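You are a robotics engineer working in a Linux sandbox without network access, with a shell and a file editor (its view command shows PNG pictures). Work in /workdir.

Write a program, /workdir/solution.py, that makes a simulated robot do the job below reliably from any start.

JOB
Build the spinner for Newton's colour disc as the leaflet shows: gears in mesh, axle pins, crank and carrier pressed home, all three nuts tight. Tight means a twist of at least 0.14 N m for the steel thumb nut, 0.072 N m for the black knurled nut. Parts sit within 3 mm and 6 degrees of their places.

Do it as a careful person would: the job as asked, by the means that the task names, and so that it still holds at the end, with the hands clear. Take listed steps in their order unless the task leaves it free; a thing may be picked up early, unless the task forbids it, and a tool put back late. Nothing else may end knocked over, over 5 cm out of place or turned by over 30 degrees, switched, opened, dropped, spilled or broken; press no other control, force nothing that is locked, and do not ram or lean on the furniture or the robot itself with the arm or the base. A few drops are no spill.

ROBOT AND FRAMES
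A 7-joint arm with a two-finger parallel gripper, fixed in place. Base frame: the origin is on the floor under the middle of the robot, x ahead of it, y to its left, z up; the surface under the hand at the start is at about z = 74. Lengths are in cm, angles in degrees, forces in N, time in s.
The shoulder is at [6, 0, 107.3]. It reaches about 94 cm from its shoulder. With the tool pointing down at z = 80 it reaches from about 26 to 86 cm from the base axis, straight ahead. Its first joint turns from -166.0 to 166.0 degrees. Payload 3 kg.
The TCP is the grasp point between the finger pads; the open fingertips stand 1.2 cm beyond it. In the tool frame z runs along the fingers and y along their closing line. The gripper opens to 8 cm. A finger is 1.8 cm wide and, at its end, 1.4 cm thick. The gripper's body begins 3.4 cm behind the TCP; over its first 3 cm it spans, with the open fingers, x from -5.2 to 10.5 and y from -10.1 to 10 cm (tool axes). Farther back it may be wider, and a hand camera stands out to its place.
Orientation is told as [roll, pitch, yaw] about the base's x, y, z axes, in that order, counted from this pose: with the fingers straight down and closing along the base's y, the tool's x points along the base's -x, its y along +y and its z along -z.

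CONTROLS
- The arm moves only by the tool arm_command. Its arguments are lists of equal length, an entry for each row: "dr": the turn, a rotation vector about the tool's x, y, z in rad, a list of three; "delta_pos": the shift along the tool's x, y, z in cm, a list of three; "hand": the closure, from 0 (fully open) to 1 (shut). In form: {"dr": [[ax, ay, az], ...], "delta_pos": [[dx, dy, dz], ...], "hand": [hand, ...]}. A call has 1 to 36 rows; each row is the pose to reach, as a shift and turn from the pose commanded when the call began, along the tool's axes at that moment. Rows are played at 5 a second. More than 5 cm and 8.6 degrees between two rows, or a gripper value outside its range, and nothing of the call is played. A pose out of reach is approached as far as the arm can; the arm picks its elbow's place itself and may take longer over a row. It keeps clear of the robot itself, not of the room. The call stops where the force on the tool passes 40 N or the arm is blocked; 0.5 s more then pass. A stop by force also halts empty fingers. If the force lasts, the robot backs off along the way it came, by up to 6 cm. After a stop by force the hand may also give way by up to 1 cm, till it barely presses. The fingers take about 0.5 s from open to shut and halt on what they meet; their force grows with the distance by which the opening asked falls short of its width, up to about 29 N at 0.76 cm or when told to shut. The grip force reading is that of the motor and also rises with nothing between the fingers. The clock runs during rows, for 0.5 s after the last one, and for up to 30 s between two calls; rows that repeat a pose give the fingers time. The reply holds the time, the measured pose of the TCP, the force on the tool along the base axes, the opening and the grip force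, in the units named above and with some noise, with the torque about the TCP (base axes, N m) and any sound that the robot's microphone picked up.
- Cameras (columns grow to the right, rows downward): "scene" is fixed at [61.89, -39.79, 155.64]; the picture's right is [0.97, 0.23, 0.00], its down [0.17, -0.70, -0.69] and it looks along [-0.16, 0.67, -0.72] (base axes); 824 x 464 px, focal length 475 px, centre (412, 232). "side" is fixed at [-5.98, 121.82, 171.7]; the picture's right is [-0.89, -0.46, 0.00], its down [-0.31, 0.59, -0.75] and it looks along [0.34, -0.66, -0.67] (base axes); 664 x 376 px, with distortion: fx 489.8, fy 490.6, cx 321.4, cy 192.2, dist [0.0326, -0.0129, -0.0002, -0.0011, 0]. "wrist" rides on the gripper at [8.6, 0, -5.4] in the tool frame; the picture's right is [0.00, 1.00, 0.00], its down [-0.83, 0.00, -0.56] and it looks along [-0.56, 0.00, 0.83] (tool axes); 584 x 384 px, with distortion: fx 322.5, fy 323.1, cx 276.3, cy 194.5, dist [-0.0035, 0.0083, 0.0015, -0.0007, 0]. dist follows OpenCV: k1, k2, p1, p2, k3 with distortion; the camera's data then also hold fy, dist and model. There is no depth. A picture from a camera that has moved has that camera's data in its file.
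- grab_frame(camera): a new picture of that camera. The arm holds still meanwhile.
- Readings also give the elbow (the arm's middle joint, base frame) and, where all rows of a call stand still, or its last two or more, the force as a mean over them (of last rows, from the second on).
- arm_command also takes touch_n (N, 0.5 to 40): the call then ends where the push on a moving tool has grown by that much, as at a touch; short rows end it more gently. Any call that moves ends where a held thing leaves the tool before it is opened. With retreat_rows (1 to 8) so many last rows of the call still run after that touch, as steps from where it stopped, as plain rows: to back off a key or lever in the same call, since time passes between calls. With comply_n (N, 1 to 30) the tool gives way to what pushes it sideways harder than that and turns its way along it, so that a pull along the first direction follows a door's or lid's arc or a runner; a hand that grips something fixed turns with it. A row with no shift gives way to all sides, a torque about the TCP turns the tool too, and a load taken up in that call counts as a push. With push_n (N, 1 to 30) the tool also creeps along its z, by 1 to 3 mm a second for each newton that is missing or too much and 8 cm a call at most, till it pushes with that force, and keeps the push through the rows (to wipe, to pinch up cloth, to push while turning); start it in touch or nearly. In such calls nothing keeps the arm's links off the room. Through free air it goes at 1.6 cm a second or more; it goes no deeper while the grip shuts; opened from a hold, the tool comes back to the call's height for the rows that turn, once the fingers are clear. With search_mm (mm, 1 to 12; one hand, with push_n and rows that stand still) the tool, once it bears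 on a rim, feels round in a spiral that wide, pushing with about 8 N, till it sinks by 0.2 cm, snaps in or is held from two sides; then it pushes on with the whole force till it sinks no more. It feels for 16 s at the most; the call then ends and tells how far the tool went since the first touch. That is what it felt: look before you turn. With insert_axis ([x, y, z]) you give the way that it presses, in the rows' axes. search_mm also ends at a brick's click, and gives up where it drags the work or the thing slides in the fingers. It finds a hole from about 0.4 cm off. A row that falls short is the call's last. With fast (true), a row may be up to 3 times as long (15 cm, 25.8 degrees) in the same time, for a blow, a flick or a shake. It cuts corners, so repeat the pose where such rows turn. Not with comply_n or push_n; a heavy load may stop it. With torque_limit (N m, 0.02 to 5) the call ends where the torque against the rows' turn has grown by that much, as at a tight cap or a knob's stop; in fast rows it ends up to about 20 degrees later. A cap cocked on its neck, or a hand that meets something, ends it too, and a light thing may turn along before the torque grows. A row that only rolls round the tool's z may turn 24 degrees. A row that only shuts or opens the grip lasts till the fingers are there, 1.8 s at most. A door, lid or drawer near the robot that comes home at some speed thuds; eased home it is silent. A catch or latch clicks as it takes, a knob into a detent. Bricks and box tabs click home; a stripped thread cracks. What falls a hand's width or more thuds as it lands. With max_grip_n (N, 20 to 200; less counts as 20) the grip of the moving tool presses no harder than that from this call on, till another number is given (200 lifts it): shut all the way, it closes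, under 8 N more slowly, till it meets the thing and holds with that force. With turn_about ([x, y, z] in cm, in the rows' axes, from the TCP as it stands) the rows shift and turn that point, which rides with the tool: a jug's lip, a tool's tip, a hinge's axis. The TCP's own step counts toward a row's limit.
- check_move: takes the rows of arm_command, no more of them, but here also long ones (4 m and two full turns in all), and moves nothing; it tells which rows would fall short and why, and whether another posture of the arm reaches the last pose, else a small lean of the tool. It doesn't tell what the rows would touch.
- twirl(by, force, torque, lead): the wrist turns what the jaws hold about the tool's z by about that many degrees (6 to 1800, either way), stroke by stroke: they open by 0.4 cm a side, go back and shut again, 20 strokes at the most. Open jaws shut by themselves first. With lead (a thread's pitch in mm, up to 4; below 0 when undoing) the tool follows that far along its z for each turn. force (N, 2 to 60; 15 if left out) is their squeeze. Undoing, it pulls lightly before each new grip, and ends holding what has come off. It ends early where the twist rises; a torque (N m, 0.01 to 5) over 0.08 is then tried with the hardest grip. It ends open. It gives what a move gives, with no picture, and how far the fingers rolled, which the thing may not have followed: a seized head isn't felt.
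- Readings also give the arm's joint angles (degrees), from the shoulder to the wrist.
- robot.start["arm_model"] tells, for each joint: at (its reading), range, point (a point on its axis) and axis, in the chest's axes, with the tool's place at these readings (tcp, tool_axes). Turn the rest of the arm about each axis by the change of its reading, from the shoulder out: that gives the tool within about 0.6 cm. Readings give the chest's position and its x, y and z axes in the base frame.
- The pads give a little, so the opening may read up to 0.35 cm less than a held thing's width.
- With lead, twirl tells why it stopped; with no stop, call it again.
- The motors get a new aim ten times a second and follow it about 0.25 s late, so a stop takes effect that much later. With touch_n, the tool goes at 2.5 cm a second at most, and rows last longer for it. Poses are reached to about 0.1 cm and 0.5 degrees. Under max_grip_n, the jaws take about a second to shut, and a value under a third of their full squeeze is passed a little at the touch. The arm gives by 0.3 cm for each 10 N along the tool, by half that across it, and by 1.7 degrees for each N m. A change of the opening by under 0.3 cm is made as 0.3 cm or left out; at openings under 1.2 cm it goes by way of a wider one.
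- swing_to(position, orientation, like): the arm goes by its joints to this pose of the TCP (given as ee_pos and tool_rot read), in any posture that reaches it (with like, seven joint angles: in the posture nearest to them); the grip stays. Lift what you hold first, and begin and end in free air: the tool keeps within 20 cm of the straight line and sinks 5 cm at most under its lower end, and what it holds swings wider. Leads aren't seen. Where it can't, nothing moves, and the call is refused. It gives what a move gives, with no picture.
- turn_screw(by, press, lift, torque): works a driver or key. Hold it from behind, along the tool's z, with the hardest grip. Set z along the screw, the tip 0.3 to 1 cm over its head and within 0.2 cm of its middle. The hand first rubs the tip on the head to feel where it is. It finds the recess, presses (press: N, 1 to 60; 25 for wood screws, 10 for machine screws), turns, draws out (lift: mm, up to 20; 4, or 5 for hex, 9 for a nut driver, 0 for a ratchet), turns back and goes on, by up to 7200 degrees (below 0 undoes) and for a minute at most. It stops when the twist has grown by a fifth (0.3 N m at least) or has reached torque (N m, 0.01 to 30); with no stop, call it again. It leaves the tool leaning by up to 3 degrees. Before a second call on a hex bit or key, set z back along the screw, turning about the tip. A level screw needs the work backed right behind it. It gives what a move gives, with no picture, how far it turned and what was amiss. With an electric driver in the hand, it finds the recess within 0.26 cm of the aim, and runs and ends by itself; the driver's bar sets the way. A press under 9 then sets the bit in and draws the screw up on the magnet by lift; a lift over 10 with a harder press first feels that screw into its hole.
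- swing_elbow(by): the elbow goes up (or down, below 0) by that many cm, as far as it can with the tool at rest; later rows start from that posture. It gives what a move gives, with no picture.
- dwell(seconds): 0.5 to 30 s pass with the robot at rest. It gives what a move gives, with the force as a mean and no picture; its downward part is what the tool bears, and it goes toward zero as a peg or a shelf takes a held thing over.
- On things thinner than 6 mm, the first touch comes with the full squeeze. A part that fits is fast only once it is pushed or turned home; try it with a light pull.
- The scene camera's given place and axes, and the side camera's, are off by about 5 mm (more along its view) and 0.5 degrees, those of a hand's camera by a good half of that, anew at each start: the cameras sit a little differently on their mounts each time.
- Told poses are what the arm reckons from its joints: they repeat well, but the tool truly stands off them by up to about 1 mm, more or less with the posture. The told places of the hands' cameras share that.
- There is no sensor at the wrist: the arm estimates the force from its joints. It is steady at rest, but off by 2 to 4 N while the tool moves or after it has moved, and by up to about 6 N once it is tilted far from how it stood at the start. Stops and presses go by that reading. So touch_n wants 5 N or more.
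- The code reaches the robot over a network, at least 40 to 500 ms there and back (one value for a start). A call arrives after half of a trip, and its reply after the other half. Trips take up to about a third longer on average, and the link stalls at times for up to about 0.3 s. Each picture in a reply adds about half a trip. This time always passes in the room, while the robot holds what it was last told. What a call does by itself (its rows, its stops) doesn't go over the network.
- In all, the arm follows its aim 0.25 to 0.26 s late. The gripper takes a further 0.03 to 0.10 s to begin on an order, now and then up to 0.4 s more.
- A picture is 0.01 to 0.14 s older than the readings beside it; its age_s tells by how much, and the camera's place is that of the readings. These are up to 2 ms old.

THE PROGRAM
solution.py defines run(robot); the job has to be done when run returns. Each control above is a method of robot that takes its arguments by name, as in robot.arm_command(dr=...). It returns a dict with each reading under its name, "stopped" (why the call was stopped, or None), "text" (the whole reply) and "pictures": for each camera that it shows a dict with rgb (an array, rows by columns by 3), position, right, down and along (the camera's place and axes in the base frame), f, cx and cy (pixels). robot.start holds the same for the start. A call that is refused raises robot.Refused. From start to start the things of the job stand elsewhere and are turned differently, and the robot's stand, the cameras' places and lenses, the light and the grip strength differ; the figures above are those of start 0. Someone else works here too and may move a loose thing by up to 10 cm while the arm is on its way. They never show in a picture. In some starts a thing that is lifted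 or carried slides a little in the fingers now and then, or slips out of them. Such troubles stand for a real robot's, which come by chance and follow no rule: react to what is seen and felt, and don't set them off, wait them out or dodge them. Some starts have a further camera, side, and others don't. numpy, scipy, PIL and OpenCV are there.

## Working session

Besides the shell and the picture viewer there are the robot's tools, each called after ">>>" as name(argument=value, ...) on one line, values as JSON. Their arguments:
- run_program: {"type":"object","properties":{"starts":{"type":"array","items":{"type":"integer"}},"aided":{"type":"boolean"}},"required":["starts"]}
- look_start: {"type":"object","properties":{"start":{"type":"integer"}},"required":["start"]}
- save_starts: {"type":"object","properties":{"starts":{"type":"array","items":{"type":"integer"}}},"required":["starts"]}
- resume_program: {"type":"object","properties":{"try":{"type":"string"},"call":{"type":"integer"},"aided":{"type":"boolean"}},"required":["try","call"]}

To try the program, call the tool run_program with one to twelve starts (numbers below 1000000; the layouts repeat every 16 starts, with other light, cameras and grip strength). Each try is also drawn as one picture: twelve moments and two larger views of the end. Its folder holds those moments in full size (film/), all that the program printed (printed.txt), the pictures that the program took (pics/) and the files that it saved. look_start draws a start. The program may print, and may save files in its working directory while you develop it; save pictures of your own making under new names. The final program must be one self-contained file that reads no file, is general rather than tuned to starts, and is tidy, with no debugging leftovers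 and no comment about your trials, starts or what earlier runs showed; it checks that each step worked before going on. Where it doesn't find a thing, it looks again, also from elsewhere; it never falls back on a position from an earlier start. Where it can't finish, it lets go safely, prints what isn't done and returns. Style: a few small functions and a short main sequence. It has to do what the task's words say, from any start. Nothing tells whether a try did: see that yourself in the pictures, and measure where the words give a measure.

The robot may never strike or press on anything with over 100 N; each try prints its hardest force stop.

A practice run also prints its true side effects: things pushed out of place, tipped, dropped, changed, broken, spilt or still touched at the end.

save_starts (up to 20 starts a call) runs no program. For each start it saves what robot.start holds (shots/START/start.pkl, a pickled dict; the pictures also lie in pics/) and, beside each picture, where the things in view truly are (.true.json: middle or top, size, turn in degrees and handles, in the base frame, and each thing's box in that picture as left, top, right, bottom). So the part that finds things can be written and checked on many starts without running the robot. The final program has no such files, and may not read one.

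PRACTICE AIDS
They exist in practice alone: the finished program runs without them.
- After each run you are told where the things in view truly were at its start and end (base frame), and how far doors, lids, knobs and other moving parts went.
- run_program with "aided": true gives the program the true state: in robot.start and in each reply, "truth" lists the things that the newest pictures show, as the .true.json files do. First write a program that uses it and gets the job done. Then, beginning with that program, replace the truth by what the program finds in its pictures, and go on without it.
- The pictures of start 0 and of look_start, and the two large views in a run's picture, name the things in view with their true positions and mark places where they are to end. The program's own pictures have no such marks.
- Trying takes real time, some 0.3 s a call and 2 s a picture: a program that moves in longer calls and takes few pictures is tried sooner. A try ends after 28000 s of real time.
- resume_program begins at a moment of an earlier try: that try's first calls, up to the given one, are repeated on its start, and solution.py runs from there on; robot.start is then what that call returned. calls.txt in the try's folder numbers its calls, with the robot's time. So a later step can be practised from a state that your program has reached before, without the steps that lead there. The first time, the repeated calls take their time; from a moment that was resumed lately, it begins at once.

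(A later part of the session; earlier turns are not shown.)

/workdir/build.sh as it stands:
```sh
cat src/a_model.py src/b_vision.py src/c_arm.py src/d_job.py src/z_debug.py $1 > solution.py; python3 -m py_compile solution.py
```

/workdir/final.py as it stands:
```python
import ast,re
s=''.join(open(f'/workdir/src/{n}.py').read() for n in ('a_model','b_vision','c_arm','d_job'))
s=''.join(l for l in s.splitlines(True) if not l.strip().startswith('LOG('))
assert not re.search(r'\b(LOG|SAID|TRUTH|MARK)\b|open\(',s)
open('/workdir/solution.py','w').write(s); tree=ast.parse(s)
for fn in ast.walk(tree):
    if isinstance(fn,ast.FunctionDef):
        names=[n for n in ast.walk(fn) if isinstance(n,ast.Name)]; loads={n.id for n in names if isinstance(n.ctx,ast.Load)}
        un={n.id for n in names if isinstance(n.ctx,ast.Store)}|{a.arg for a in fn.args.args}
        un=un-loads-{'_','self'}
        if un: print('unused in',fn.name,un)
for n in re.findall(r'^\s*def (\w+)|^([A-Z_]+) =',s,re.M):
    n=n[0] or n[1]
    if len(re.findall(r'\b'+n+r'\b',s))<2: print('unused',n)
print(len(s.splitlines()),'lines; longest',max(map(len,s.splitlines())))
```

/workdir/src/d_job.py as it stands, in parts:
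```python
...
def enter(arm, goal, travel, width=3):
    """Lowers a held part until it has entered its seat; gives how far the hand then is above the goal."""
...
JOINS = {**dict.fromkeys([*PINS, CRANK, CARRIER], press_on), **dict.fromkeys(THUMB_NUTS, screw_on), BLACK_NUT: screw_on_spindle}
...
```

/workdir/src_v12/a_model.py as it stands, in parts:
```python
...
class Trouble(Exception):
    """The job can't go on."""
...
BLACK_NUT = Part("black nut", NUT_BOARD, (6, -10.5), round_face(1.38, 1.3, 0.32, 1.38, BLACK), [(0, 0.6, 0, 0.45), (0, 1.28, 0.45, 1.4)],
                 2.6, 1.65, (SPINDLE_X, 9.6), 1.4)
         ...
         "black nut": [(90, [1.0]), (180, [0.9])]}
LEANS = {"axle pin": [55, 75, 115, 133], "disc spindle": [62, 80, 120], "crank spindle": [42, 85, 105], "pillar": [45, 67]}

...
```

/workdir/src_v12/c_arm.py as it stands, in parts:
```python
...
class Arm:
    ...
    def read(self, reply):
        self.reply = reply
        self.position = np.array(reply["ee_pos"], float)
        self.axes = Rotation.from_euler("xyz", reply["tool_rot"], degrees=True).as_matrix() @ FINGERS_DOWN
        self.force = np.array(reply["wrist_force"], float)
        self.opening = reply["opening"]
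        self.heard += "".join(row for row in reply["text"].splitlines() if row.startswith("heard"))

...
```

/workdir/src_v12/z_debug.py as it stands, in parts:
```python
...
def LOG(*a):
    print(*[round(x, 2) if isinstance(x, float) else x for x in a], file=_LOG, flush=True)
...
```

View /workdir/v/m050.png

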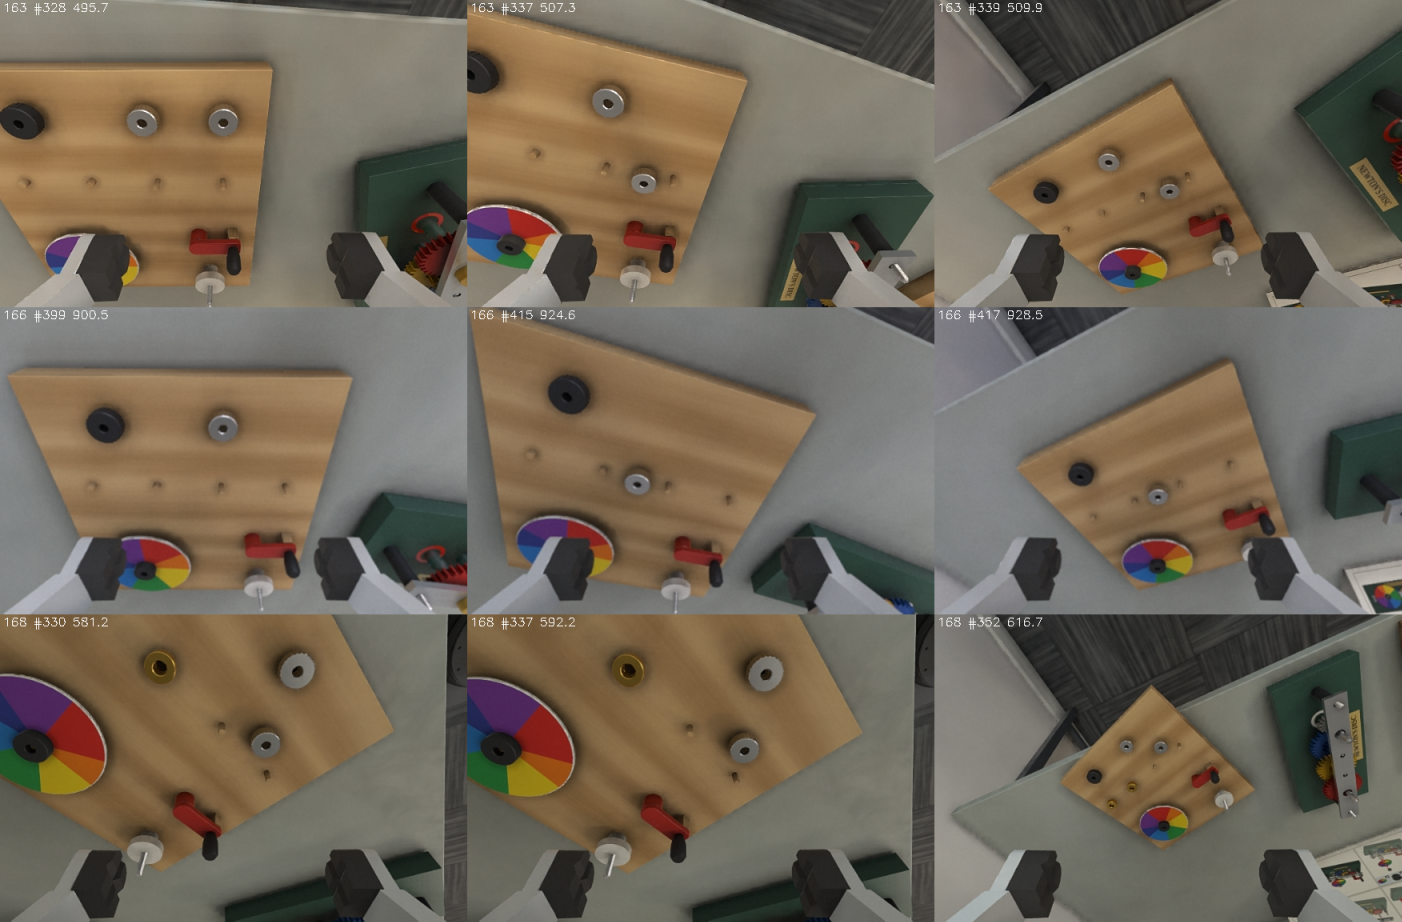

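```bash
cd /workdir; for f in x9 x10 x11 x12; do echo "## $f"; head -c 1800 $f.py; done
```

```text
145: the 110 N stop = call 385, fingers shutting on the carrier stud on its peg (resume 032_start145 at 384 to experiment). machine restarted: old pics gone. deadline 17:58
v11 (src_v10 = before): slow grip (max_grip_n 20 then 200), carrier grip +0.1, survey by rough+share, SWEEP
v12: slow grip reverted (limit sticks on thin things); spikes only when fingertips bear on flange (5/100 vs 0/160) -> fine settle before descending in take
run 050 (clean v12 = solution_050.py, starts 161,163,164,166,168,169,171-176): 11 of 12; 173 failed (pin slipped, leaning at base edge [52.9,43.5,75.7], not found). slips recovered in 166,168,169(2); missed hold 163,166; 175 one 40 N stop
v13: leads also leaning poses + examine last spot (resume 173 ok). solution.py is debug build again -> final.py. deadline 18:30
## x9

def run(robot):
    arm = Arm(robot)
    b = arm.bearing(arm.aim)
    def P(d, z, db=0): return np.r_[arm.shoulder[:2] + d * heading(b + db)[:2], z]
    for start in (185, -95):
        arm.hop(P(60, 92), b + start, 0)
        for poses in ([(P(62, 80), b - 60, -50)], [(P(62, 80), b - 60, 0)], [(P(62, 78), b + 180, 20), (P(62, 78), b - 90, 45)], [(P(62, 78, 40), b + 220, 45)]):
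            rows = [arm.pose]
            for position, yaw, lean in poses:
                rows += arm.rows_to(rows[-1], position + 6 * UP - 5 * tool_axes(yaw, lean)[:, 2], yaw, lean)[::-4][::-1]
                rows += arm.rows_to(rows[-1], position)[-1:]
            c = arm.command(rows[1:])
            for mode in (0, 1):
                if mode:
                    last = np.zeros(3)
                    for k, r in enumerate(np.array(c["dr"])):
                        last = min((r, r * (1 - 2 * np.pi / max(np.linalg.norm(r), 1e-6))), key=lambda v: np.linalg.norm(v - last)); c["dr"][k] = last.tolist()
                try: LOG(start, mode, len(rows), robot.check_move(**c)["text"][:150])
                except robot.Refused as e: LOG(start, mode, "REFUSED", e)
## x10

_play = Arm.play
def play_drop(self, rows, **o):
    f = getattr(self, "drop_in", None)
    if f is None or o or not (rows[-1][2] > CARRY_Z - 0.1 and len(rows) > 3): return _play(self, rows, **o)
    self.drop_in, n = None, int(f * (len(rows) - 1.5))
    total, rows = len(rows), (list(rows) + [rows[-1]] * 3)[:n + 3]
    self.call(self.robot.arm_command, dr=[Rotation.from_matrix(self.aim_axes.T @ tool_axes(*row[3:])).as_rotvec().tolist() for row in rows],
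              delta_pos=[((row[:3] - self.aim) @ self.aim_axes).tolist() for row in rows], hand=[1.0] * n + [1 - (self.opening + 0.9) / 8] * (len(rows) - n))
    heard = SAID(self); self.aim_here(); _play(self, [self.pose]); self.opening = 0.0
    LOG("  DROPPED at", rows[n][:3], n, "of", total, heard)
    self.reply["stopped"] = "dropped on purpose"
    return False
Arm.play = play_drop
_pick = pick
def pick(bench, part):
    _pick(bench, part)
    arm, hold = bench.arm, bench.hold
    f = bench.__dict__.setdefault("plan", {}).pop(PARTS.index(part), None)
    arm.drop_in = f if f is None or f < 1 else None
    if f is not None and f >= 1:
        seat, z = bench.seat_of(part)
        if part is BRIDGE:
            spots = [bench.spot(BASE, 0, side * 8.0) for side in (-1, 1)]
            spot = max(spots, key=lambda s: min(p.gap(bench.places[p], at(s, line((-12, 0, 0), (12, 0, 0))[:, :3])[:, :2]) for p in PLATES[1:]) - 10 * (arm.distance(s) > REACH - 1))
            tcp = np.r_[spot[:2], BASE_Z + 3.2]
        else:
            tcp = np.r_[bench.spot(BASE, part.seat[0] - np.sign(part.seat[0]) * 2.4, 0)[:2], BASE_Z + 8.2 + hold.below - part.bottom]
        yaw = bench.best_yaw(tcp, seat[2] + np.array([0, 180]), part.width + 1.2, part)
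        axes, origin = hold.frame
        carry(bench, part, part.body @ axes.T + origi## x11

def run(robot):
    robot = _Counted(robot)
    bench = Bench(robot); arm = bench.arm
    J = lambda: np.round(arm.reply["joint angles"]).astype(int)
    try:
        for z, a, b, y0, y1 in ((90, (18.04, 51.34), (13.87, 57.88), 100, -30), (90, (18.04, 51.34), (13.87, 57.88), 100, -45), (90, (21.97, 62.14), (23.6, 60.73), 85, -30),
                                (90, (21.97, 62.14), (23.6, 60.73), 150, -60), (90, (18.04, 51.34), (13.87, 57.88), 100, -30)):
            a, b = np.r_[a, z], np.r_[b, z]
            try:
                look_at(arm, a, z + 2, arm.bearing(a) + 165); LOG("look", J())
                arm.hop(a, arm.bearing(a) + y0, 45); LOG("a", J())
                arm.travel(arm.rows_to(arm.pose, b, arm.bearing(b) + y1, -45, step=2.5)); LOG("b", J())
                release(arm, 3); LOG("released", J(), arm.position)
            except Mishap as m:
                LOG("MISHAP", m, J(), arm.position, arm.reply["tool_rot"], SAID(arm))
                try:
                    back_off(bench, False); LOG("backed", J(), arm.position, arm.pose)
                except Mishap as m:
                    LOG("MISHAP2", m, J(), arm.position, arm.reply["tool_rot"], SAID(arm))
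        arm.hop(np.r_[a[:2], 92], arm.bearing(a) + 170, 30); LOG("before", J(), arm.pose)
        arm.unwind(); LOG("unwound", J(), arm.position, arm.pose, SAID(arm))
        look_at(arm, a, z + 2, arm.bearing(a) - 90); LOG("look", J(), arm.position - arm.aim)
    except Exception:
        import traceback; LOG(traceback.format_exc()[-1500:]); print("CRASH")
## x12

def run(robot):
    print({k: v for k, v in robot.start.items() if k in ("stopped", "time_s", "ee_pos", "tool_rot", "wrist_force", "wrist_torque", "opening", "joint angles", "stops so far", "heard")})
```

```bash
cd /workdir; tail -c +1750 x10.py; for s in 137 140 143; do echo "== $s"; grep -E "DROPPED|MISHAP|NOT DONE|lift|scoop" runs/030_start$s/log.txt | cut -c1-150 | tail -7; done
```

```text
      carry(bench, part, part.body @ axes.T + origin, np.r_[tcp[:2], CARRY_Z], yaw)
        arm.move(tcp if part is BRIDGE or part in (CARRIER, CRANK) else tcp - 2.2 * UP, step=0.5, touch_n=7)
        arm.grip(arm.opening + 1.0); arm.move(np.r_[arm.aim[:2], CARRY_Z]); arm.grip(0); arm.opening = 0.0
        LOG("  DROPPED special at", tcp)
        raise Mishap("dropped on purpose")
_assemble = assemble
def assemble(bench):
    rng = np.random.default_rng(int(abs(sum(bench.robot.start["pictures"]["scene"]["position"])) * 1000) + int(1000 * abs(bench.arm.mount[0])))
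    first = rng.choice([0, 0, 7, 7, 10])
    bench.plan = {k: round(float(rng.random() ** 1.5), 2) for k in range(18) if k >= first and rng.random() < (0.5 if k in (10, 12, 13, 14, 15, 17) else 0.15)}
    bench.plan[int(rng.choice([9, 9, 9, 11, 13, 14, 15]))] = 1
    LOG("PLAN", bench.plan)
    _assemble(bench)
_search = search
def search(bench, part):
    n = bench.__dict__.setdefault("searched", {}); n[part.name] = n.get(part.name, 0) + 1
    if n[part.name] > 5 or bench.arm.reply["time_s"] > 5000: raise Trouble("dev limit")
    return _search(bench, part)
== 137
  lift merit -31 cost 7 turn 0
  scoop [ 0.07 -0.09  1.82] 3.74 of 1.8 yaw 17 lean 20 #626 t=1767.0 
  MISHAP the fingers missed their hold [72.87 27.26 77.95] 3.74 #626 t=1767.0 
  lift merit -37 cost 12 turn -15
  scoop [-0.11  0.27  1.66] 3.82 of 1.8 yaw 2 lean 0 #652 t=1850.2 
  MISHAP the fingers missed their hold [72.36 27.57 77.79] 3.82 #652 t=1850.2 
NOT DONE dev limit
== 140
  lift merit 2 cost 14 turn 30
  scoop [0.13 0.11 1.18] 0.0 of 0.6 yaw -67 lean 20 #350 t=1701.5 
  MISHAP the fingers missed their hold [33.6  56.03 78.23] 0.0 #350 t=1701.5 
  lift merit 9 cost 12 turn 30
  scoop [0.11 0.01 0.98] 0.0 of 0.6 yaw -45 lean 20 #468 t=2324.7 
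  MISHAP the fingers missed their hold [33.54 56.6  78.03] 0.0 #468 t=2324.7 
NOT DONE the axle pin was not found
== 143
  lift merit -38 cost 6 turn 15
  scoop [-0.01 -0.03  4.45] 3.78 of 1.8 yaw 63 lean 0 #677 t=2342.7 stop 15: touch
  MISHAP the fingers missed their hold [50.92 47.01 83.15] 3.78 #677 t=2342.7 stop 15: touch
  lift merit -20 cost 4 turn 15
  scoop [-0.04  0.05  2.37] 3.81 of 1.8 yaw 51 lean 0 #786 t=3103.2 stop 13: touch
  MISHAP the fingers missed their hold [58.07 49.89 83.92] 3.81 #786 t=3103.2 stop 13: touch
NOT DONE dev limit
```

```bash
cd /workdir; sed -i 's/"axle pin": \[55, 75, 115, 133\]/"axle pin": [53, 64, 76, 115, 133]/' src/a_model.py; grep -n "^LEANS" src/a_model.py
python3 - <<'E'
s=open('x10.py').read()
a=s.index("    first = rng.choice"); b=s.index('    LOG("PLAN"')
s=s[:a]+"    bench.plan = {int(k): round(float(rng.random()) * 0.99, 2) for k in rng.choice(18, 4, replace=False)}\n"+s[b:]
s+='''
def _short(arm, part, goal):
    enter(arm, goal, part.travel); raise Trouble("dev end, all well")
JOINS[BLACK_NUT] = _short
_fit2 = fit
def fit(bench, part):
    if not bench.plan and not bench.lost and not bench.hold and getattr(bench, "now", None) is not part and part not in bench.fitted: raise Trouble("dev end, all well")
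    bench.now = part
    return _fit2(bench, part)
'''
s=s.replace('> 5000','> 3600')
open('x15.py','w').write(s)
E
sh build.sh x15.py
```

```text
258:LEANS = {"axle pin": [53, 64, 76, 115, 133], "disc spindle": [62, 80, 120], "crank spindle": [42, 85, 105], "pillar": [45, 67]}
```

>>> run_program(starts=[177,178,179,180,181,182,183,184,186,190], aided=true)

```text
start 177: the program ran to its end; ended at 1871 s after 707 calls; force stops 0; side effects: none; picture: runs/053_start177/film.png
truly, at the start (base frame, cm): spinner base middle [56.6, 41.0, 78.6], turned -121.0 degrees; pillar middle [67.8, 24.1, 78.5], turned -123.0 degrees; flanged bush middle [77.8, 17.5, 76.9], turned -123.0 degrees; pillar middle [72.8, 20.8, 78.5], turned -123.0 degrees; flanged bush middle [82.9, 14.2, 76.9], turned -123.0 degrees; orange spacer middle [26.1, 54.4, 76.7], turned -131.0 degrees; crank spindle middle [22.8, 67.3, 79.1], turned -41.0 degrees; disc spindle middle [30.9, 50.1, 79.1], turned -41.0 degrees; blue double gear middle [35.5, 56.1, 77.9], turned -41.0 degrees; yellow double gear middle [29.8, 62.5, 77.9], turned -41.0 degrees; bridge bar middle [36.7, 70.3, 77.5], turned -41.0 degrees; colour disc middle [86.0, 25.4, 77.8], turned -123.0 degrees; axle pin middle [17.1, 62.4, 78.0], turned -131.0 degrees; steel thumb nut middle [64.2, 18.7, 76.9], turned -123.0 degrees; axle pin middle [21.6, 58.4, 78.0], turned -131.0 degrees; steel thumb nut middle [69.3, 15.4, 76.9], turned -123.0 degrees
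truly, at the end (base frame, cm): spinner base middle [56.5, 41.1, 78.6], turned -121.0 degrees; pillar middle [50.8, 31.7, 79.0], turned -106.0 degrees; flanged bush middle [53.4, 35.9, 82.0], turned -121.0 degrees; pillar middle [62.2, 50.5, 79.0], turned -107.0 degrees; flanged bush middle [59.7, 46.3, 82.0], turned -117.0 degrees; orange spacer middle [57.5, 42.8, 78.4], turned -153.0 degrees; crank spindle middle [59.6, 46.3, 79.7], turned -108.0 degrees; disc spindle middle [53.4, 35.9, 79.7], turned 87.0 degrees; blue double gear middle [55.5, 39.3, 78.9], turned -94.0 degrees; yellow double gear middle [57.5, 42.8, 79.8], turned -93.0 degrees; bridge bar middle [56.5, 41.1, 81.6], turned -121.0 degrees; colour disc middle [53.4, 35.9, 85.7], turned -91.0 degrees; axle pin middle [57.5, 42.8, 78.5], turned -136.0 degrees; steel thumb nut middle [50.8, 31.6, 82.6], turned -135.0 degrees; axle pin middle [55.4, 39.3, 78.5], turned -127.0 degrees; steel thumb nut middle [62.1, 50.5, 82.6], turned 172.0 degrees
At 78 s: the arm was stopped on its way: dropped on purpose.
At 484 s: the arm was stopped on its way: dropped on purpose.
At 1330 s: the arm was stopped on its way: dropped on purpose.
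At 1787 s: the arm was stopped on its way: dropped on purpose.
Not done: dev end, all well. Still to fit: black nut

start 178: the program ran to its end; ended at 1082 s after 596 calls; force stops 0; side effects: none; picture: runs/053_start178/film.png
truly, at the start (base frame, cm): spinner base middle [53.8, 58.3, 78.6], turned 60.0 degrees; pillar middle [60.6, 35.5, 78.5], turned -146.0 degrees; flanged bush middle [67.3, 25.6, 76.9], turned -146.0 degrees; pillar middle [64.0, 30.6, 78.5], turned -146.0 degrees; flanged bush middle [70.7, 20.7, 76.9], turned -146.0 degrees; orange spacer middle [16.5, 66.8, 76.7], turned -138.0 degrees; crank spindle middle [14.8, 80.0, 79.1], turned -48.0 degrees; disc spindle middle [12.0, 65.1, 78.7], turned -13.0 degrees; blue double gear middle [26.1, 67.3, 77.9], turned -48.0 degrees; yellow double gear middle [21.2, 74.3, 77.9], turned -48.0 degrees; bridge bar middle [29.1, 81.2, 77.5], turned -48.0 degrees; colour disc middle [77.8, 29.7, 77.8], turned -146.0 degrees; axle pin middle [8.5, 75.8, 78.0], turned -138.0 degrees; steel thumb nut middle [55.2, 31.9, 76.9], turned -146.0 degrees; axle pin middle [12.5, 71.3, 78.0], turned -138.0 degrees; steel thumb nut middle [58.6, 26.9, 76.9], turned -146.0 degrees
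truly, at the end (base frame, cm): spinner base middle [48.7, 51.3, 78.6], turned 57.0 degrees; pillar middle [54.8, 60.6, 79.0], turned -123.0 degrees; flanged bush middle [52.1, 56.5, 82.0], turned -168.0 degrees; pillar middle [42.7, 42.2, 79.0], turned -153.0 degrees; flanged bush middle [45.4, 46.3, 82.0], turned -146.0 degrees; orange spacer middle [47.6, 49.7, 78.4], turned -168.0 degrees; crank spindle middle [45.4, 46.3, 79.6], turned -98.0 degrees; disc spindle middle [52.1, 56.4, 79.6], turned 116.0 degrees; blue double gear middle [49.8, 53.1, 78.9], turned 57.0 degrees; yellow double gear middle [47.6, 49.7, 79.9], turned -124.0 degrees; bridge bar middle [48.8, 51.4, 81.6], turned -123.0 degrees; colour disc middle [77.8, 29.7, 77.8], turned -146.0 degrees; axle pin middle [47.6, 49.7, 78.5], turned 143.0 degrees; steel thumb nut middle [55.2, 31.9, 76.9], turned -146.0 degrees; axle pin middle [49.9, 53.0, 78.5], turned -168.0 degrees; steel thumb nut middle [58.6, 26.9, 76.9], turned -146.0 degrees
At 201 s: the arm was stopped on its way: dropped on purpose.
At 264 s: the arm was stopped on its way: dropped on purpose.
At 519 s: the blue gear is not home.
At 559 s: the blue gear is not home.
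At 773 s: the arm was stopped on its way: dropped on purpose.
At 823 s: the bridge lay too close to something.
At 970 s: the arm was stopped on its way: dropped on purpose.
Not done: dev end, all well. Still to fit: thumb nut, thumb nut, crank, carrier, colour disc, black nut

start 179: the program ran to its end; ended at 1250 s after 555 calls; force stops 1, the hardest at 40 N; side effects: none; picture: runs/053_start179/film.png
truly, at the start (base frame, cm): spinner base middle [46.3, 43.3, 78.6], turned 64.0 degrees; pillar middle [55.8, 20.0, 78.5], turned -131.0 degrees; flanged bush middle [64.9, 12.1, 76.9], turned -131.0 degrees; pillar middle [60.3, 16.1, 78.5], turned -131.0 degrees; flanged bush middle [69.4, 8.2, 76.9], turned -131.0 degrees; orange spacer middle [16.4, 54.3, 76.7], turned -146.0 degrees; crank spindle middle [16.6, 67.6, 79.1], turned -56.0 degrees; disc spindle middle [20.0, 48.9, 79.1], turned -56.0 degrees; blue double gear middle [26.0, 53.5, 77.9], turned -56.0 degrees; yellow double gear middle [22.1, 61.1, 77.9], turned -56.0 degrees; bridge bar middle [30.8, 66.9, 77.5], turned -56.0 degrees; colour disc middle [74.0, 18.8, 77.8], turned -131.0 degrees; axle pin middle [9.8, 64.3, 78.0], turned -146.0 degrees; steel thumb nut middle [51.5, 15.1, 76.9], turned -131.0 degrees; axle pin middle [13.1, 59.3, 78.0], turned -146.0 degrees; steel thumb nut middle [56.1, 11.2, 76.9], turned -131.0 degrees
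truly, at the end (base frame, cm): spinner base middle [46.0, 43.3, 78.6], turned 65.0 degrees; pillar middle [50.7, 53.2, 79.0], turned -113.0 degrees; flanged bush middle [48.6, 48.8, 82.0], turned -115.0 degrees; pillar middle [41.3, 33.4, 79.0], turned -123.0 degrees; flanged bush middle [43.4, 37.9, 82.0], turned -116.0 degrees; orange spacer middle [45.1, 41.5, 78.4], turned -170.0 degrees; crank spindle middle [43.4, 37.8, 79.6], turned -118.0 degrees; disc spindle middle [48.6, 48.8, 79.6], turned -81.0 degrees; blue double gear middle [46.8, 45.1, 78.8], turned 35.0 degrees; yellow double gear middle [45.1, 41.5, 79.8], turned 103.0 degrees; bridge bar middle [46.0, 43.3, 81.6], turned -116.0 degrees; colour disc middle [74.0, 18.8, 77.8], turned -131.0 degrees; axle pin middle [45.1, 41.5, 78.5], turned 144.0 degrees; steel thumb nut middle [50.7, 53.2, 82.6], turned 91.0 degrees; axle pin middle [46.9, 45.1, 78.5], turned -148.0 degrees; steel thumb nut middle [41.3, 33.4, 82.6], turned -130.0 degrees
At 73 s: the fingers missed their hold.
At 211 s: the arm was stopped on its way: dropped on purpose.
At 347 s: the arm was stopped on its way: dropped on purpose.
At 581 s: the bridge is not home.
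At 727 s: the arm was stopped on its way: dropped on purpose.
At 1038 s: the arm was stopped on its way: dropped on purpose.
Not done: dev end, all well. Still to fit: crank, carrier, colour disc, black nut

start 180: the program ran to its end; ended at 1051 s after 505 calls; force stops 0; side effects: none; picture: runs/053_start180/film.png
truly, at the start (base frame, cm): spinner base middle [50.7, 39.7, 78.6], turned 27.0 degrees; pillar middle [64.6, 21.9, 78.5], turned -146.0 degrees; flanged bush middle [71.3, 11.9, 76.9], turned -146.0 degrees; pillar middle [67.9, 16.9, 78.5], turned -146.0 degrees; flanged bush middle [74.6, 6.9, 76.9], turned -146.0 degrees; orange spacer middle [15.1, 54.0, 76.7], turned -140.0 degrees; crank spindle middle [13.9, 67.2, 79.1], turned -50.0 degrees; disc spindle middle [19.3, 49.0, 79.1], turned -50.0 degrees; blue double gear middle [24.7, 54.1, 77.9], turned -50.0 degrees; yellow double gear middle [20.1, 61.3, 77.9], turned -50.0 degrees; bridge bar middle [28.2, 68.0, 77.5], turned -50.0 degrees; colour disc middle [81.8, 15.9, 77.8], turned -146.0 degrees; axle pin middle [7.5, 63.2, 78.0], turned -140.0 degrees; steel thumb nut middle [59.2, 18.3, 76.9], turned -146.0 degrees; axle pin middle [11.3, 58.6, 78.0], turned -140.0 degrees; steel thumb nut middle [62.5, 13.3, 76.9], turned -146.0 degrees
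truly, at the end (base frame, cm): spinner base middle [50.7, 39.7, 78.6], turned 27.0 degrees; pillar middle [60.5, 44.7, 79.0], turned -130.0 degrees; flanged bush middle [71.3, 11.9, 76.9], turned -146.0 degrees; pillar middle [40.9, 34.6, 79.0], turned -160.0 degrees; flanged bush middle [74.6, 6.9, 76.9], turned -146.0 degrees; orange spacer middle [48.9, 38.8, 78.4], turned 177.0 degrees; crank spindle middle [45.3, 36.9, 79.6], turned 40.0 degrees; disc spindle middle [56.0, 42.4, 79.6], turned 19.0 degrees; blue double gear middle [52.5, 40.6, 78.8], turned 32.0 degrees; yellow double gear middle [48.9, 38.7, 79.9], turned -153.0 degrees; bridge bar middle [50.7, 39.6, 81.6], turned -153.0 degrees; colour disc middle [81.8, 15.9, 77.8], turned -146.0 degrees; axle pin middle [48.9, 38.7, 78.5], turned 114.0 degrees; steel thumb nut middle [59.2, 18.3, 76.9], turned -146.0 degrees; axle pin middle [52.5, 40.6, 78.5], turned 177.0 degrees; steel thumb nut middle [62.5, 13.3, 76.9], turned -146.0 degrees
At 159 s: the arm was stopped on its way: dropped on purpose.
At 450 s: the blue gear is not home.
At 542 s: the arm was stopped on its way: dropped on purpose.
At 747 s: the arm was stopped on its way: dropped on purpose.
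At 903 s: the arm was stopped on its way: dropped on purpose.
Not done: dev end, all well. Still to fit: bush, bush, thumb nut, thumb nut, crank, carrier, colour disc, black nut

start 181: the program ran to its end; ended at 1662 s after 704 calls; force stops 0; side effects: none; picture: runs/053_start181/film.png
truly, at the start (base frame, cm): spinner base middle [47.3, 53.9, 78.6], turned -58.0 degrees; pillar middle [58.0, 29.1, 78.5], turned -144.0 degrees; flanged bush middle [65.1, 19.4, 76.9], turned -144.0 degrees; pillar middle [61.5, 24.2, 78.5], turned -144.0 degrees; flanged bush middle [68.6, 14.5, 76.9], turned -144.0 degrees; orange spacer middle [20.1, 65.9, 76.7], turned -126.0 degrees; crank spindle middle [15.6, 78.4, 79.1], turned -36.0 degrees; disc spindle middle [25.4, 62.1, 79.1], turned -36.0 degrees; blue double gear middle [29.4, 68.5, 77.9], turned -36.0 degrees; yellow double gear middle [23.1, 74.2, 77.9], turned -36.0 degrees; bridge bar middle [29.2, 82.8, 77.5], turned -36.0 degrees; colour disc middle [75.4, 23.8, 77.8], turned -144.0 degrees; axle pin middle [10.4, 72.9, 78.0], turned -126.0 degrees; steel thumb nut middle [52.8, 25.3, 76.9], turned -144.0 degrees; axle pin middle [15.3, 69.4, 78.0], turned -126.0 degrees; steel thumb nut middle [56.3, 20.4, 76.9], turned -144.0 degrees
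truly, at the end (base frame, cm): spinner base middle [47.3, 53.9, 78.6], turned -58.0 degrees; pillar middle [53.1, 44.6, 79.0], turned -111.0 degrees; flanged bush middle [50.6, 48.9, 82.0], turned -62.0 degrees; pillar middle [41.5, 63.3, 79.0], turned -95.0 degrees; flanged bush middle [44.1, 59.1, 82.0], turned 11.0 degrees; crank spindle middle [44.1, 59.1, 79.6], turned -45.0 degrees; disc spindle middle [50.5, 48.8, 79.7], turned -54.0 degrees; blue double gear middle [48.4, 52.2, 78.8], turned -33.0 degrees; yellow double gear middle [46.2, 55.6, 79.8], turned -30.0 degrees; bridge bar middle [47.3, 53.9, 81.6], turned -58.0 degrees; colour disc middle [50.5, 48.9, 85.7], turned 85.0 degrees; axle pin middle [46.2, 55.6, 78.5], turned -134.0 degrees; steel thumb nut middle [53.1, 44.6, 82.6], turned -70.0 degrees; axle pin middle [48.4, 52.2, 78.5], turned -74.0 degrees; steel thumb nut middle [41.4, 63.2, 82.6], turned -70.0 degrees; red crank middle [43.1, 60.6, 85.2], turned -58.0 degrees
At 73 s: the arm was stopped on its way: dropped on purpose.
At 709 s: the arm was stopped on its way: dropped on purpose.
At 764 s: the fingers missed their hold.
At 1415 s: the arm was stopped on its way: dropped on purpose.
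At 1515 s: the arm was stopped on its way: dropped on purpose.
Not done: dev end, all well. Still to fit: black nut

start 182: the program ran to its end; ended at 1726 s after 690 calls; force stops 0; side effects: none; picture: runs/053_start182/film.png
truly, at the start (base frame, cm): spinner base middle [43.7, 50.6, 78.6], turned 128.0 degrees; pillar middle [54.1, 26.8, 78.5], turned -132.0 degrees; flanged bush middle [63.0, 18.7, 76.9], turned -132.0 degrees; pillar middle [58.6, 22.7, 78.5], turned -132.0 degrees; flanged bush middle [67.4, 14.6, 76.9], turned -132.0 degrees; orange spacer middle [8.5, 59.6, 76.7], turned -123.0 degrees; crank spindle middle [3.5, 71.9, 79.1], turned -33.0 degrees; disc spindle middle [14.0, 56.1, 79.1], turned -33.0 degrees; blue double gear middle [17.7, 62.6, 77.9], turned -33.0 degrees; yellow double gear middle [11.1, 68.1, 77.9], turned -33.0 degrees; bridge bar middle [16.9, 76.9, 77.5], turned -33.0 degrees; colour disc middle [72.3, 25.1, 77.8], turned -132.0 degrees; axle pin middle [-1.5, 66.2, 78.0], turned -123.0 degrees; steel thumb nut middle [49.8, 22.0, 76.9], turned -132.0 degrees; axle pin middle [3.5, 62.9, 78.0], turned -123.0 degrees; steel thumb nut middle [54.2, 17.9, 76.9], turned -132.0 degrees
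truly, at the end (base frame, cm): spinner base middle [43.6, 50.5, 78.6], turned 128.0 degrees; pillar middle [36.8, 59.1, 79.0], turned -89.0 degrees; flanged bush middle [39.9, 55.3, 82.0], turned -50.0 degrees; pillar middle [50.5, 41.9, 79.0], turned -44.0 degrees; flanged bush middle [47.4, 45.7, 82.0], turned -52.0 degrees; orange spacer middle [44.9, 48.9, 78.4], turned -136.0 degrees; crank spindle middle [47.4, 45.7, 79.6], turned -65.0 degrees; disc spindle middle [39.9, 55.3, 79.6], turned -16.0 degrees; blue double gear middle [42.4, 52.1, 78.8], turned 166.0 degrees; yellow double gear middle [44.9, 48.9, 79.8], turned -18.0 degrees; bridge bar middle [43.6, 50.5, 81.6], turned -52.0 degrees; colour disc middle [72.3, 25.1, 77.8], turned -132.0 degrees; axle pin middle [44.9, 48.9, 78.5], turned 154.0 degrees; steel thumb nut middle [36.8, 59.1, 82.6], turned -65.0 degrees; axle pin middle [42.4, 52.1, 78.5], turned 63.0 degrees; steel thumb nut middle [50.5, 41.9, 82.6], turned 60.0 degrees
At 76 s: the arm was stopped on its way: dropped on purpose.
At 361 s: the arm was stopped on its way: dropped on purpose.
At 434 s: the fingers missed their hold.
At 877 s: the arm was stopped on its way: dropped on purpose.
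At 1325 s: the arm was stopped on its way: dropped on purpose.
Not done: dev end, all well. Still to fit: crank, carrier, colour disc, black nut

start 183: the program ran to its end; ended at 2280 s after 858 calls; force stops 0; side effects: none; picture: runs/053_start183/film.png
truly, at the start (base frame, cm): spinner base middle [41.9, 38.6, 78.6], turned 18.0 degrees; pillar middle [59.0, 18.6, 78.5], turned -120.0 degrees; flanged bush middle [69.4, 12.7, 76.9], turned -120.0 degrees; pillar middle [64.2, 15.7, 78.5], turned -120.0 degrees; flanged bush middle [74.7, 9.7, 76.9], turned -120.0 degrees; orange spacer middle [14.5, 55.7, 76.7], turned -138.0 degrees; crank spindle middle [12.6, 68.9, 79.1], turned -48.0 degrees; disc spindle middle [18.9, 50.9, 79.1], turned -48.0 degrees; blue double gear middle [24.1, 56.3, 77.9], turned -48.0 degrees; yellow double gear middle [19.1, 63.2, 77.9], turned -48.0 degrees; bridge bar middle [26.9, 70.3, 77.5], turned -48.0 degrees; colour disc middle [77.1, 21.0, 77.8], turned -120.0 degrees; axle pin middle [6.4, 64.5, 78.0], turned -138.0 degrees; steel thumb nut middle [55.8, 13.0, 76.9], turned -120.0 degrees; axle pin middle [10.5, 60.1, 78.0], turned -138.0 degrees; steel thumb nut middle [61.0, 10.0, 76.9], turned -120.0 degrees
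truly, at the end (base frame, cm): spinner base middle [41.9, 38.5, 78.6], turned 17.0 degrees; pillar middle [52.4, 41.8, 79.0], turned -118.0 degrees; pillar middle [31.4, 35.3, 79.0], turned -148.0 degrees; flanged bush middle [36.2, 36.7, 82.0], turned 27.0 degrees; orange spacer middle [40.0, 37.9, 78.4], turned -170.0 degrees; crank spindle middle [36.2, 36.7, 79.6], turned -125.0 degrees; disc spindle middle [47.7, 40.3, 81.3], turned -104.0 degrees; blue double gear middle [43.8, 39.1, 78.8], turned 44.0 degrees; yellow double gear middle [40.0, 37.9, 79.8], turned -162.0 degrees; bridge bar middle [42.0, 38.5, 81.6], turned -163.0 degrees; colour disc middle [47.6, 40.0, 87.4], turned 95.0 degrees; axle pin middle [40.0, 37.9, 78.5], turned 103.0 degrees; steel thumb nut middle [52.4, 41.8, 82.6], turned -177.0 degrees; axle pin middle [43.9, 39.1, 78.5], turned 178.0 degrees; steel thumb nut middle [31.4, 35.3, 82.6], turned -173.0 degrees; red crank middle [34.5, 36.2, 85.2], turned 17.0 degrees
At 185 s: the arm was stopped on its way: dropped on purpose.
At 795 s: the arm was stopped on its way: dropped on purpose.
At 1093 s: the bush is not home.
At 1665 s: the arm was stopped on its way: dropped on purpose.
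At 1811 s: the arm was stopped on its way: dropped on purpose.
Not done: dev end, all well. Still to fit: black nut

start 184: the program ran to its end; ended at 4330 s after 845 calls; force stops 0; side effects: sp output on the floor; picture: runs/053_start184/film.png
truly, at the start (base frame, cm): spinner base middle [60.3, 55.2, 78.6], turned -132.0 degrees; pillar middle [72.1, 27.7, 78.5], turned -119.0 degrees; flanged bush middle [82.5, 21.8, 76.9], turned -119.0 degrees; pillar middle [77.3, 24.8, 78.5], turned -119.0 degrees; flanged bush middle [87.8, 18.9, 76.9], turned -119.0 degrees; orange spacer middle [30.8, 64.4, 76.7], turned -130.0 degrees; crank spindle middle [27.3, 77.2, 79.1], turned -40.0 degrees; disc spindle middle [32.7, 57.3, 78.7], turned 89.0 degrees; blue double gear middle [40.2, 66.2, 77.9], turned -40.0 degrees; yellow double gear middle [34.4, 72.5, 77.9], turned -40.0 degrees; bridge bar middle [41.2, 80.5, 77.5], turned -40.0 degrees; colour disc middle [90.1, 30.2, 77.8], turned -119.0 degrees; axle pin middle [21.7, 72.1, 78.0], turned -130.0 degrees; steel thumb nut middle [68.9, 22.1, 76.9], turned -119.0 degrees; axle pin middle [26.2, 68.2, 78.0], turned -130.0 degrees; steel thumb nut middle [74.1, 19.1, 76.9], turned -119.0 degrees
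truly, at the end (base frame, cm): spinner base middle [53.4, 46.9, 78.6], turned -129.0 degrees; pillar middle [72.1, 27.7, 78.5], turned -119.0 degrees; flanged bush middle [82.5, 21.8, 76.9], turned -119.0 degrees; pillar middle [77.3, 24.8, 78.5], turned -119.0 degrees; flanged bush middle [87.8, 18.9, 76.9], turned -119.0 degrees; orange spacer middle [34.1, 50.5, 76.7], turned -118.0 degrees; crank spindle middle [26.0, 60.8, 79.1], turned -29.0 degrees; disc spindle middle [19.9, 72.2, 1.2], turned 176.0 degrees; blue double gear middle [42.1, 55.8, 77.9], turned -55.0 degrees; yellow double gear middle [34.3, 59.3, 77.9], turned -47.0 degrees; bridge bar middle [40.5, 67.9, 76.5], turned 19.0 degrees; colour disc middle [90.1, 30.2, 77.8], turned -119.0 degrees; axle pin middle [22.8, 54.0, 78.0], turned 173.0 degrees; steel thumb nut middle [68.9, 22.1, 76.9], turned -119.0 degrees; axle pin middle [31.2, 62.3, 78.0], turned 44.0 degrees; steel thumb nut middle [74.1, 19.1, 76.9], turned -119.0 degrees
At 171 s: the arm was stopped on its way: dropped on purpose.
At 1228 s: the fingers missed their hold.
At 2119 s: the fingers missed their hold.
At 3168 s: the fingers missed their hold.
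At 4314 s: the fingers missed their hold.
Not done: dev limit. Still to fit: axle pin, axle pin, disc spindle, spacer, blue gear, yellow gear, crank spindle, pillar, pillar, bridge, bush, bush, thumb nut, thumb nut, crank, carrier, colour disc, black nut

start 186: the program ran to its end; ended at 2270 s after 965 calls; force stops 0; side effects: none; picture: runs/053_start186/film.png
truly, at the start (base frame, cm): spinner base middle [54.9, 46.9, 78.6], turned -54.0 degrees; pillar middle [60.7, 20.0, 78.5], turned -129.0 degrees; flanged bush middle [70.0, 12.4, 76.9], turned -129.0 degrees; pillar middle [65.4, 16.2, 78.5], turned -129.0 degrees; flanged bush middle [74.7, 8.7, 76.9], turned -129.0 degrees; orange spacer middle [21.8, 60.5, 76.7], turned -138.0 degrees; crank spindle middle [20.1, 73.7, 79.1], turned -48.0 degrees; disc spindle middle [26.1, 55.6, 79.1], turned -48.0 degrees; blue double gear middle [31.4, 61.0, 77.9], turned -48.0 degrees; yellow double gear middle [26.5, 68.0, 77.9], turned -48.0 degrees; bridge bar middle [34.3, 75.0, 77.5], turned -48.0 degrees; colour disc middle [78.9, 19.4, 77.8], turned -129.0 degrees; axle pin middle [13.8, 69.4, 78.0], turned -138.0 degrees; steel thumb nut middle [56.6, 15.0, 76.9], turned -129.0 degrees; axle pin middle [17.8, 65.0, 78.0], turned -138.0 degrees; steel thumb nut middle [61.3, 11.2, 76.9], turned -129.0 degrees
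truly, at the end (base frame, cm): spinner base middle [54.8, 46.8, 78.6], turned -55.0 degrees; pillar middle [61.2, 37.8, 79.0], turned -145.0 degrees; flanged bush middle [58.4, 41.9, 82.0], turned -55.0 degrees; pillar middle [48.5, 55.8, 79.0], turned -83.0 degrees; flanged bush middle [51.4, 51.7, 82.6], turned 100.0 degrees; orange spacer middle [53.7, 48.4, 78.4], turned 171.0 degrees; crank spindle middle [51.4, 51.7, 79.7], turned -67.0 degrees; disc spindle middle [58.4, 41.8, 79.6], turned -134.0 degrees; blue double gear middle [56.0, 45.2, 78.8], turned -19.0 degrees; yellow double gear middle [53.7, 48.4, 79.8], turned -174.0 degrees; bridge bar middle [54.9, 46.8, 81.6], turned -55.0 degrees; colour disc middle [58.4, 41.8, 85.7], turned -115.0 degrees; axle pin middle [53.7, 48.4, 78.5], turned 151.0 degrees; steel thumb nut middle [61.2, 37.8, 82.6], turned -69.0 degrees; axle pin middle [56.0, 45.1, 78.5], turned -179.0 degrees; steel thumb nut middle [48.5, 55.7, 82.6], turned -62.0 degrees
At 169 s: the arm was stopped on its way: dropped on purpose.
At 448 s: the arm was stopped on its way: stopped in row 5: the held thing left the tool; the commanded pose is now the measured one.
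At 680 s: the arm was stopped on its way: dropped on purpose.
At 1014 s: the arm was stopped on its way: stopped in row 12: the held thing left the tool; the commanded pose is now the measured one.
At 1218 s: the arm was stopped on its way: dropped on purpose.
At 1978 s: the crank is not home.
At 2115 s: the arm was stopped on its way: dropped on purpose.
Not done: dev end, all well. Still to fit: black nut
Not sure: the crank is on its seat, but was not felt to be fast.

start 190: the program ran to its end; ended at 151 s after 93 calls; force stops 0; side effects: none; picture: runs/053_start190/film.png
truly, at the start (base frame, cm): spinner base middle [56.5, 43.3, 78.6], turned -77.0 degrees; pillar middle [70.0, 22.1, 78.5], turned -129.0 degrees; flanged bush middle [79.3, 14.4, 76.9], turned -129.0 degrees; pillar middle [74.6, 18.2, 78.5], turned -129.0 degrees; flanged bush middle [83.9, 10.6, 76.9], turned -129.0 degrees; orange spacer middle [20.4, 51.4, 76.7], turned -138.0 degrees; crank spindle middle [18.6, 64.6, 79.1], turned -48.0 degrees; disc spindle middle [24.7, 46.6, 79.1], turned -48.0 degrees; blue double gear middle [29.9, 52.0, 77.9], turned -48.0 degrees; yellow double gear middle [25.0, 59.0, 77.9], turned -48.0 degrees; bridge bar middle [32.8, 66.0, 77.5], turned -48.0 degrees; colour disc middle [88.2, 21.4, 77.8], turned -129.0 degrees; axle pin middle [12.3, 60.4, 78.0], turned -138.0 degrees; steel thumb nut middle [65.9, 17.0, 76.9], turned -129.0 degrees; axle pin middle [16.3, 55.9, 78.0], turned -138.0 degrees; steel thumb nut middle [70.5, 13.2, 76.9], turned -129.0 degrees
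truly, at the end (base frame, cm): spinner base middle [56.5, 43.3, 78.6], turned -77.0 degrees; pillar middle [70.0, 22.1, 78.5], turned -129.0 degrees; flanged bush middle [79.3, 14.4, 76.9], turned -129.0 degrees; pillar middle [74.6, 18.2, 78.5], turned -129.0 degrees; flanged bush middle [83.9, 10.6, 76.9], turned -129.0 degrees; orange spacer middle [20.3, 51.4, 76.7], turned -138.0 degrees; crank spindle middle [18.5, 64.6, 79.1], turned -48.0 degrees; disc spindle middle [24.7, 46.6, 79.1], turned -48.0 degrees; blue double gear middle [29.9, 52.0, 77.9], turned -48.0 degrees; yellow double gear middle [25.0, 58.9, 77.9], turned -48.0 degrees; bridge bar middle [32.8, 66.0, 77.5], turned -48.0 degrees; colour disc middle [88.2, 21.4, 77.8], turned -129.0 degrees; axle pin middle [13.0, 59.8, 78.9], turned -122.0 degrees; steel thumb nut middle [65.9, 17.0, 76.9], turned -129.0 degrees; axle pin middle [57.0, 41.3, 78.5], turned 174.0 degrees; steel thumb nut middle [70.5, 13.2, 76.9], turned -129.0 degrees
At 108 s: the arm was stopped on its way: dropped on purpose.
Not done: the axle pin was not found. Still to fit: axle pin, disc spindle, spacer, blue gear, yellow gear, crank spindle, pillar, pillar, bridge, bush, bush, thumb nut, thumb nut, crank, carrier, colour disc, black nut
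```

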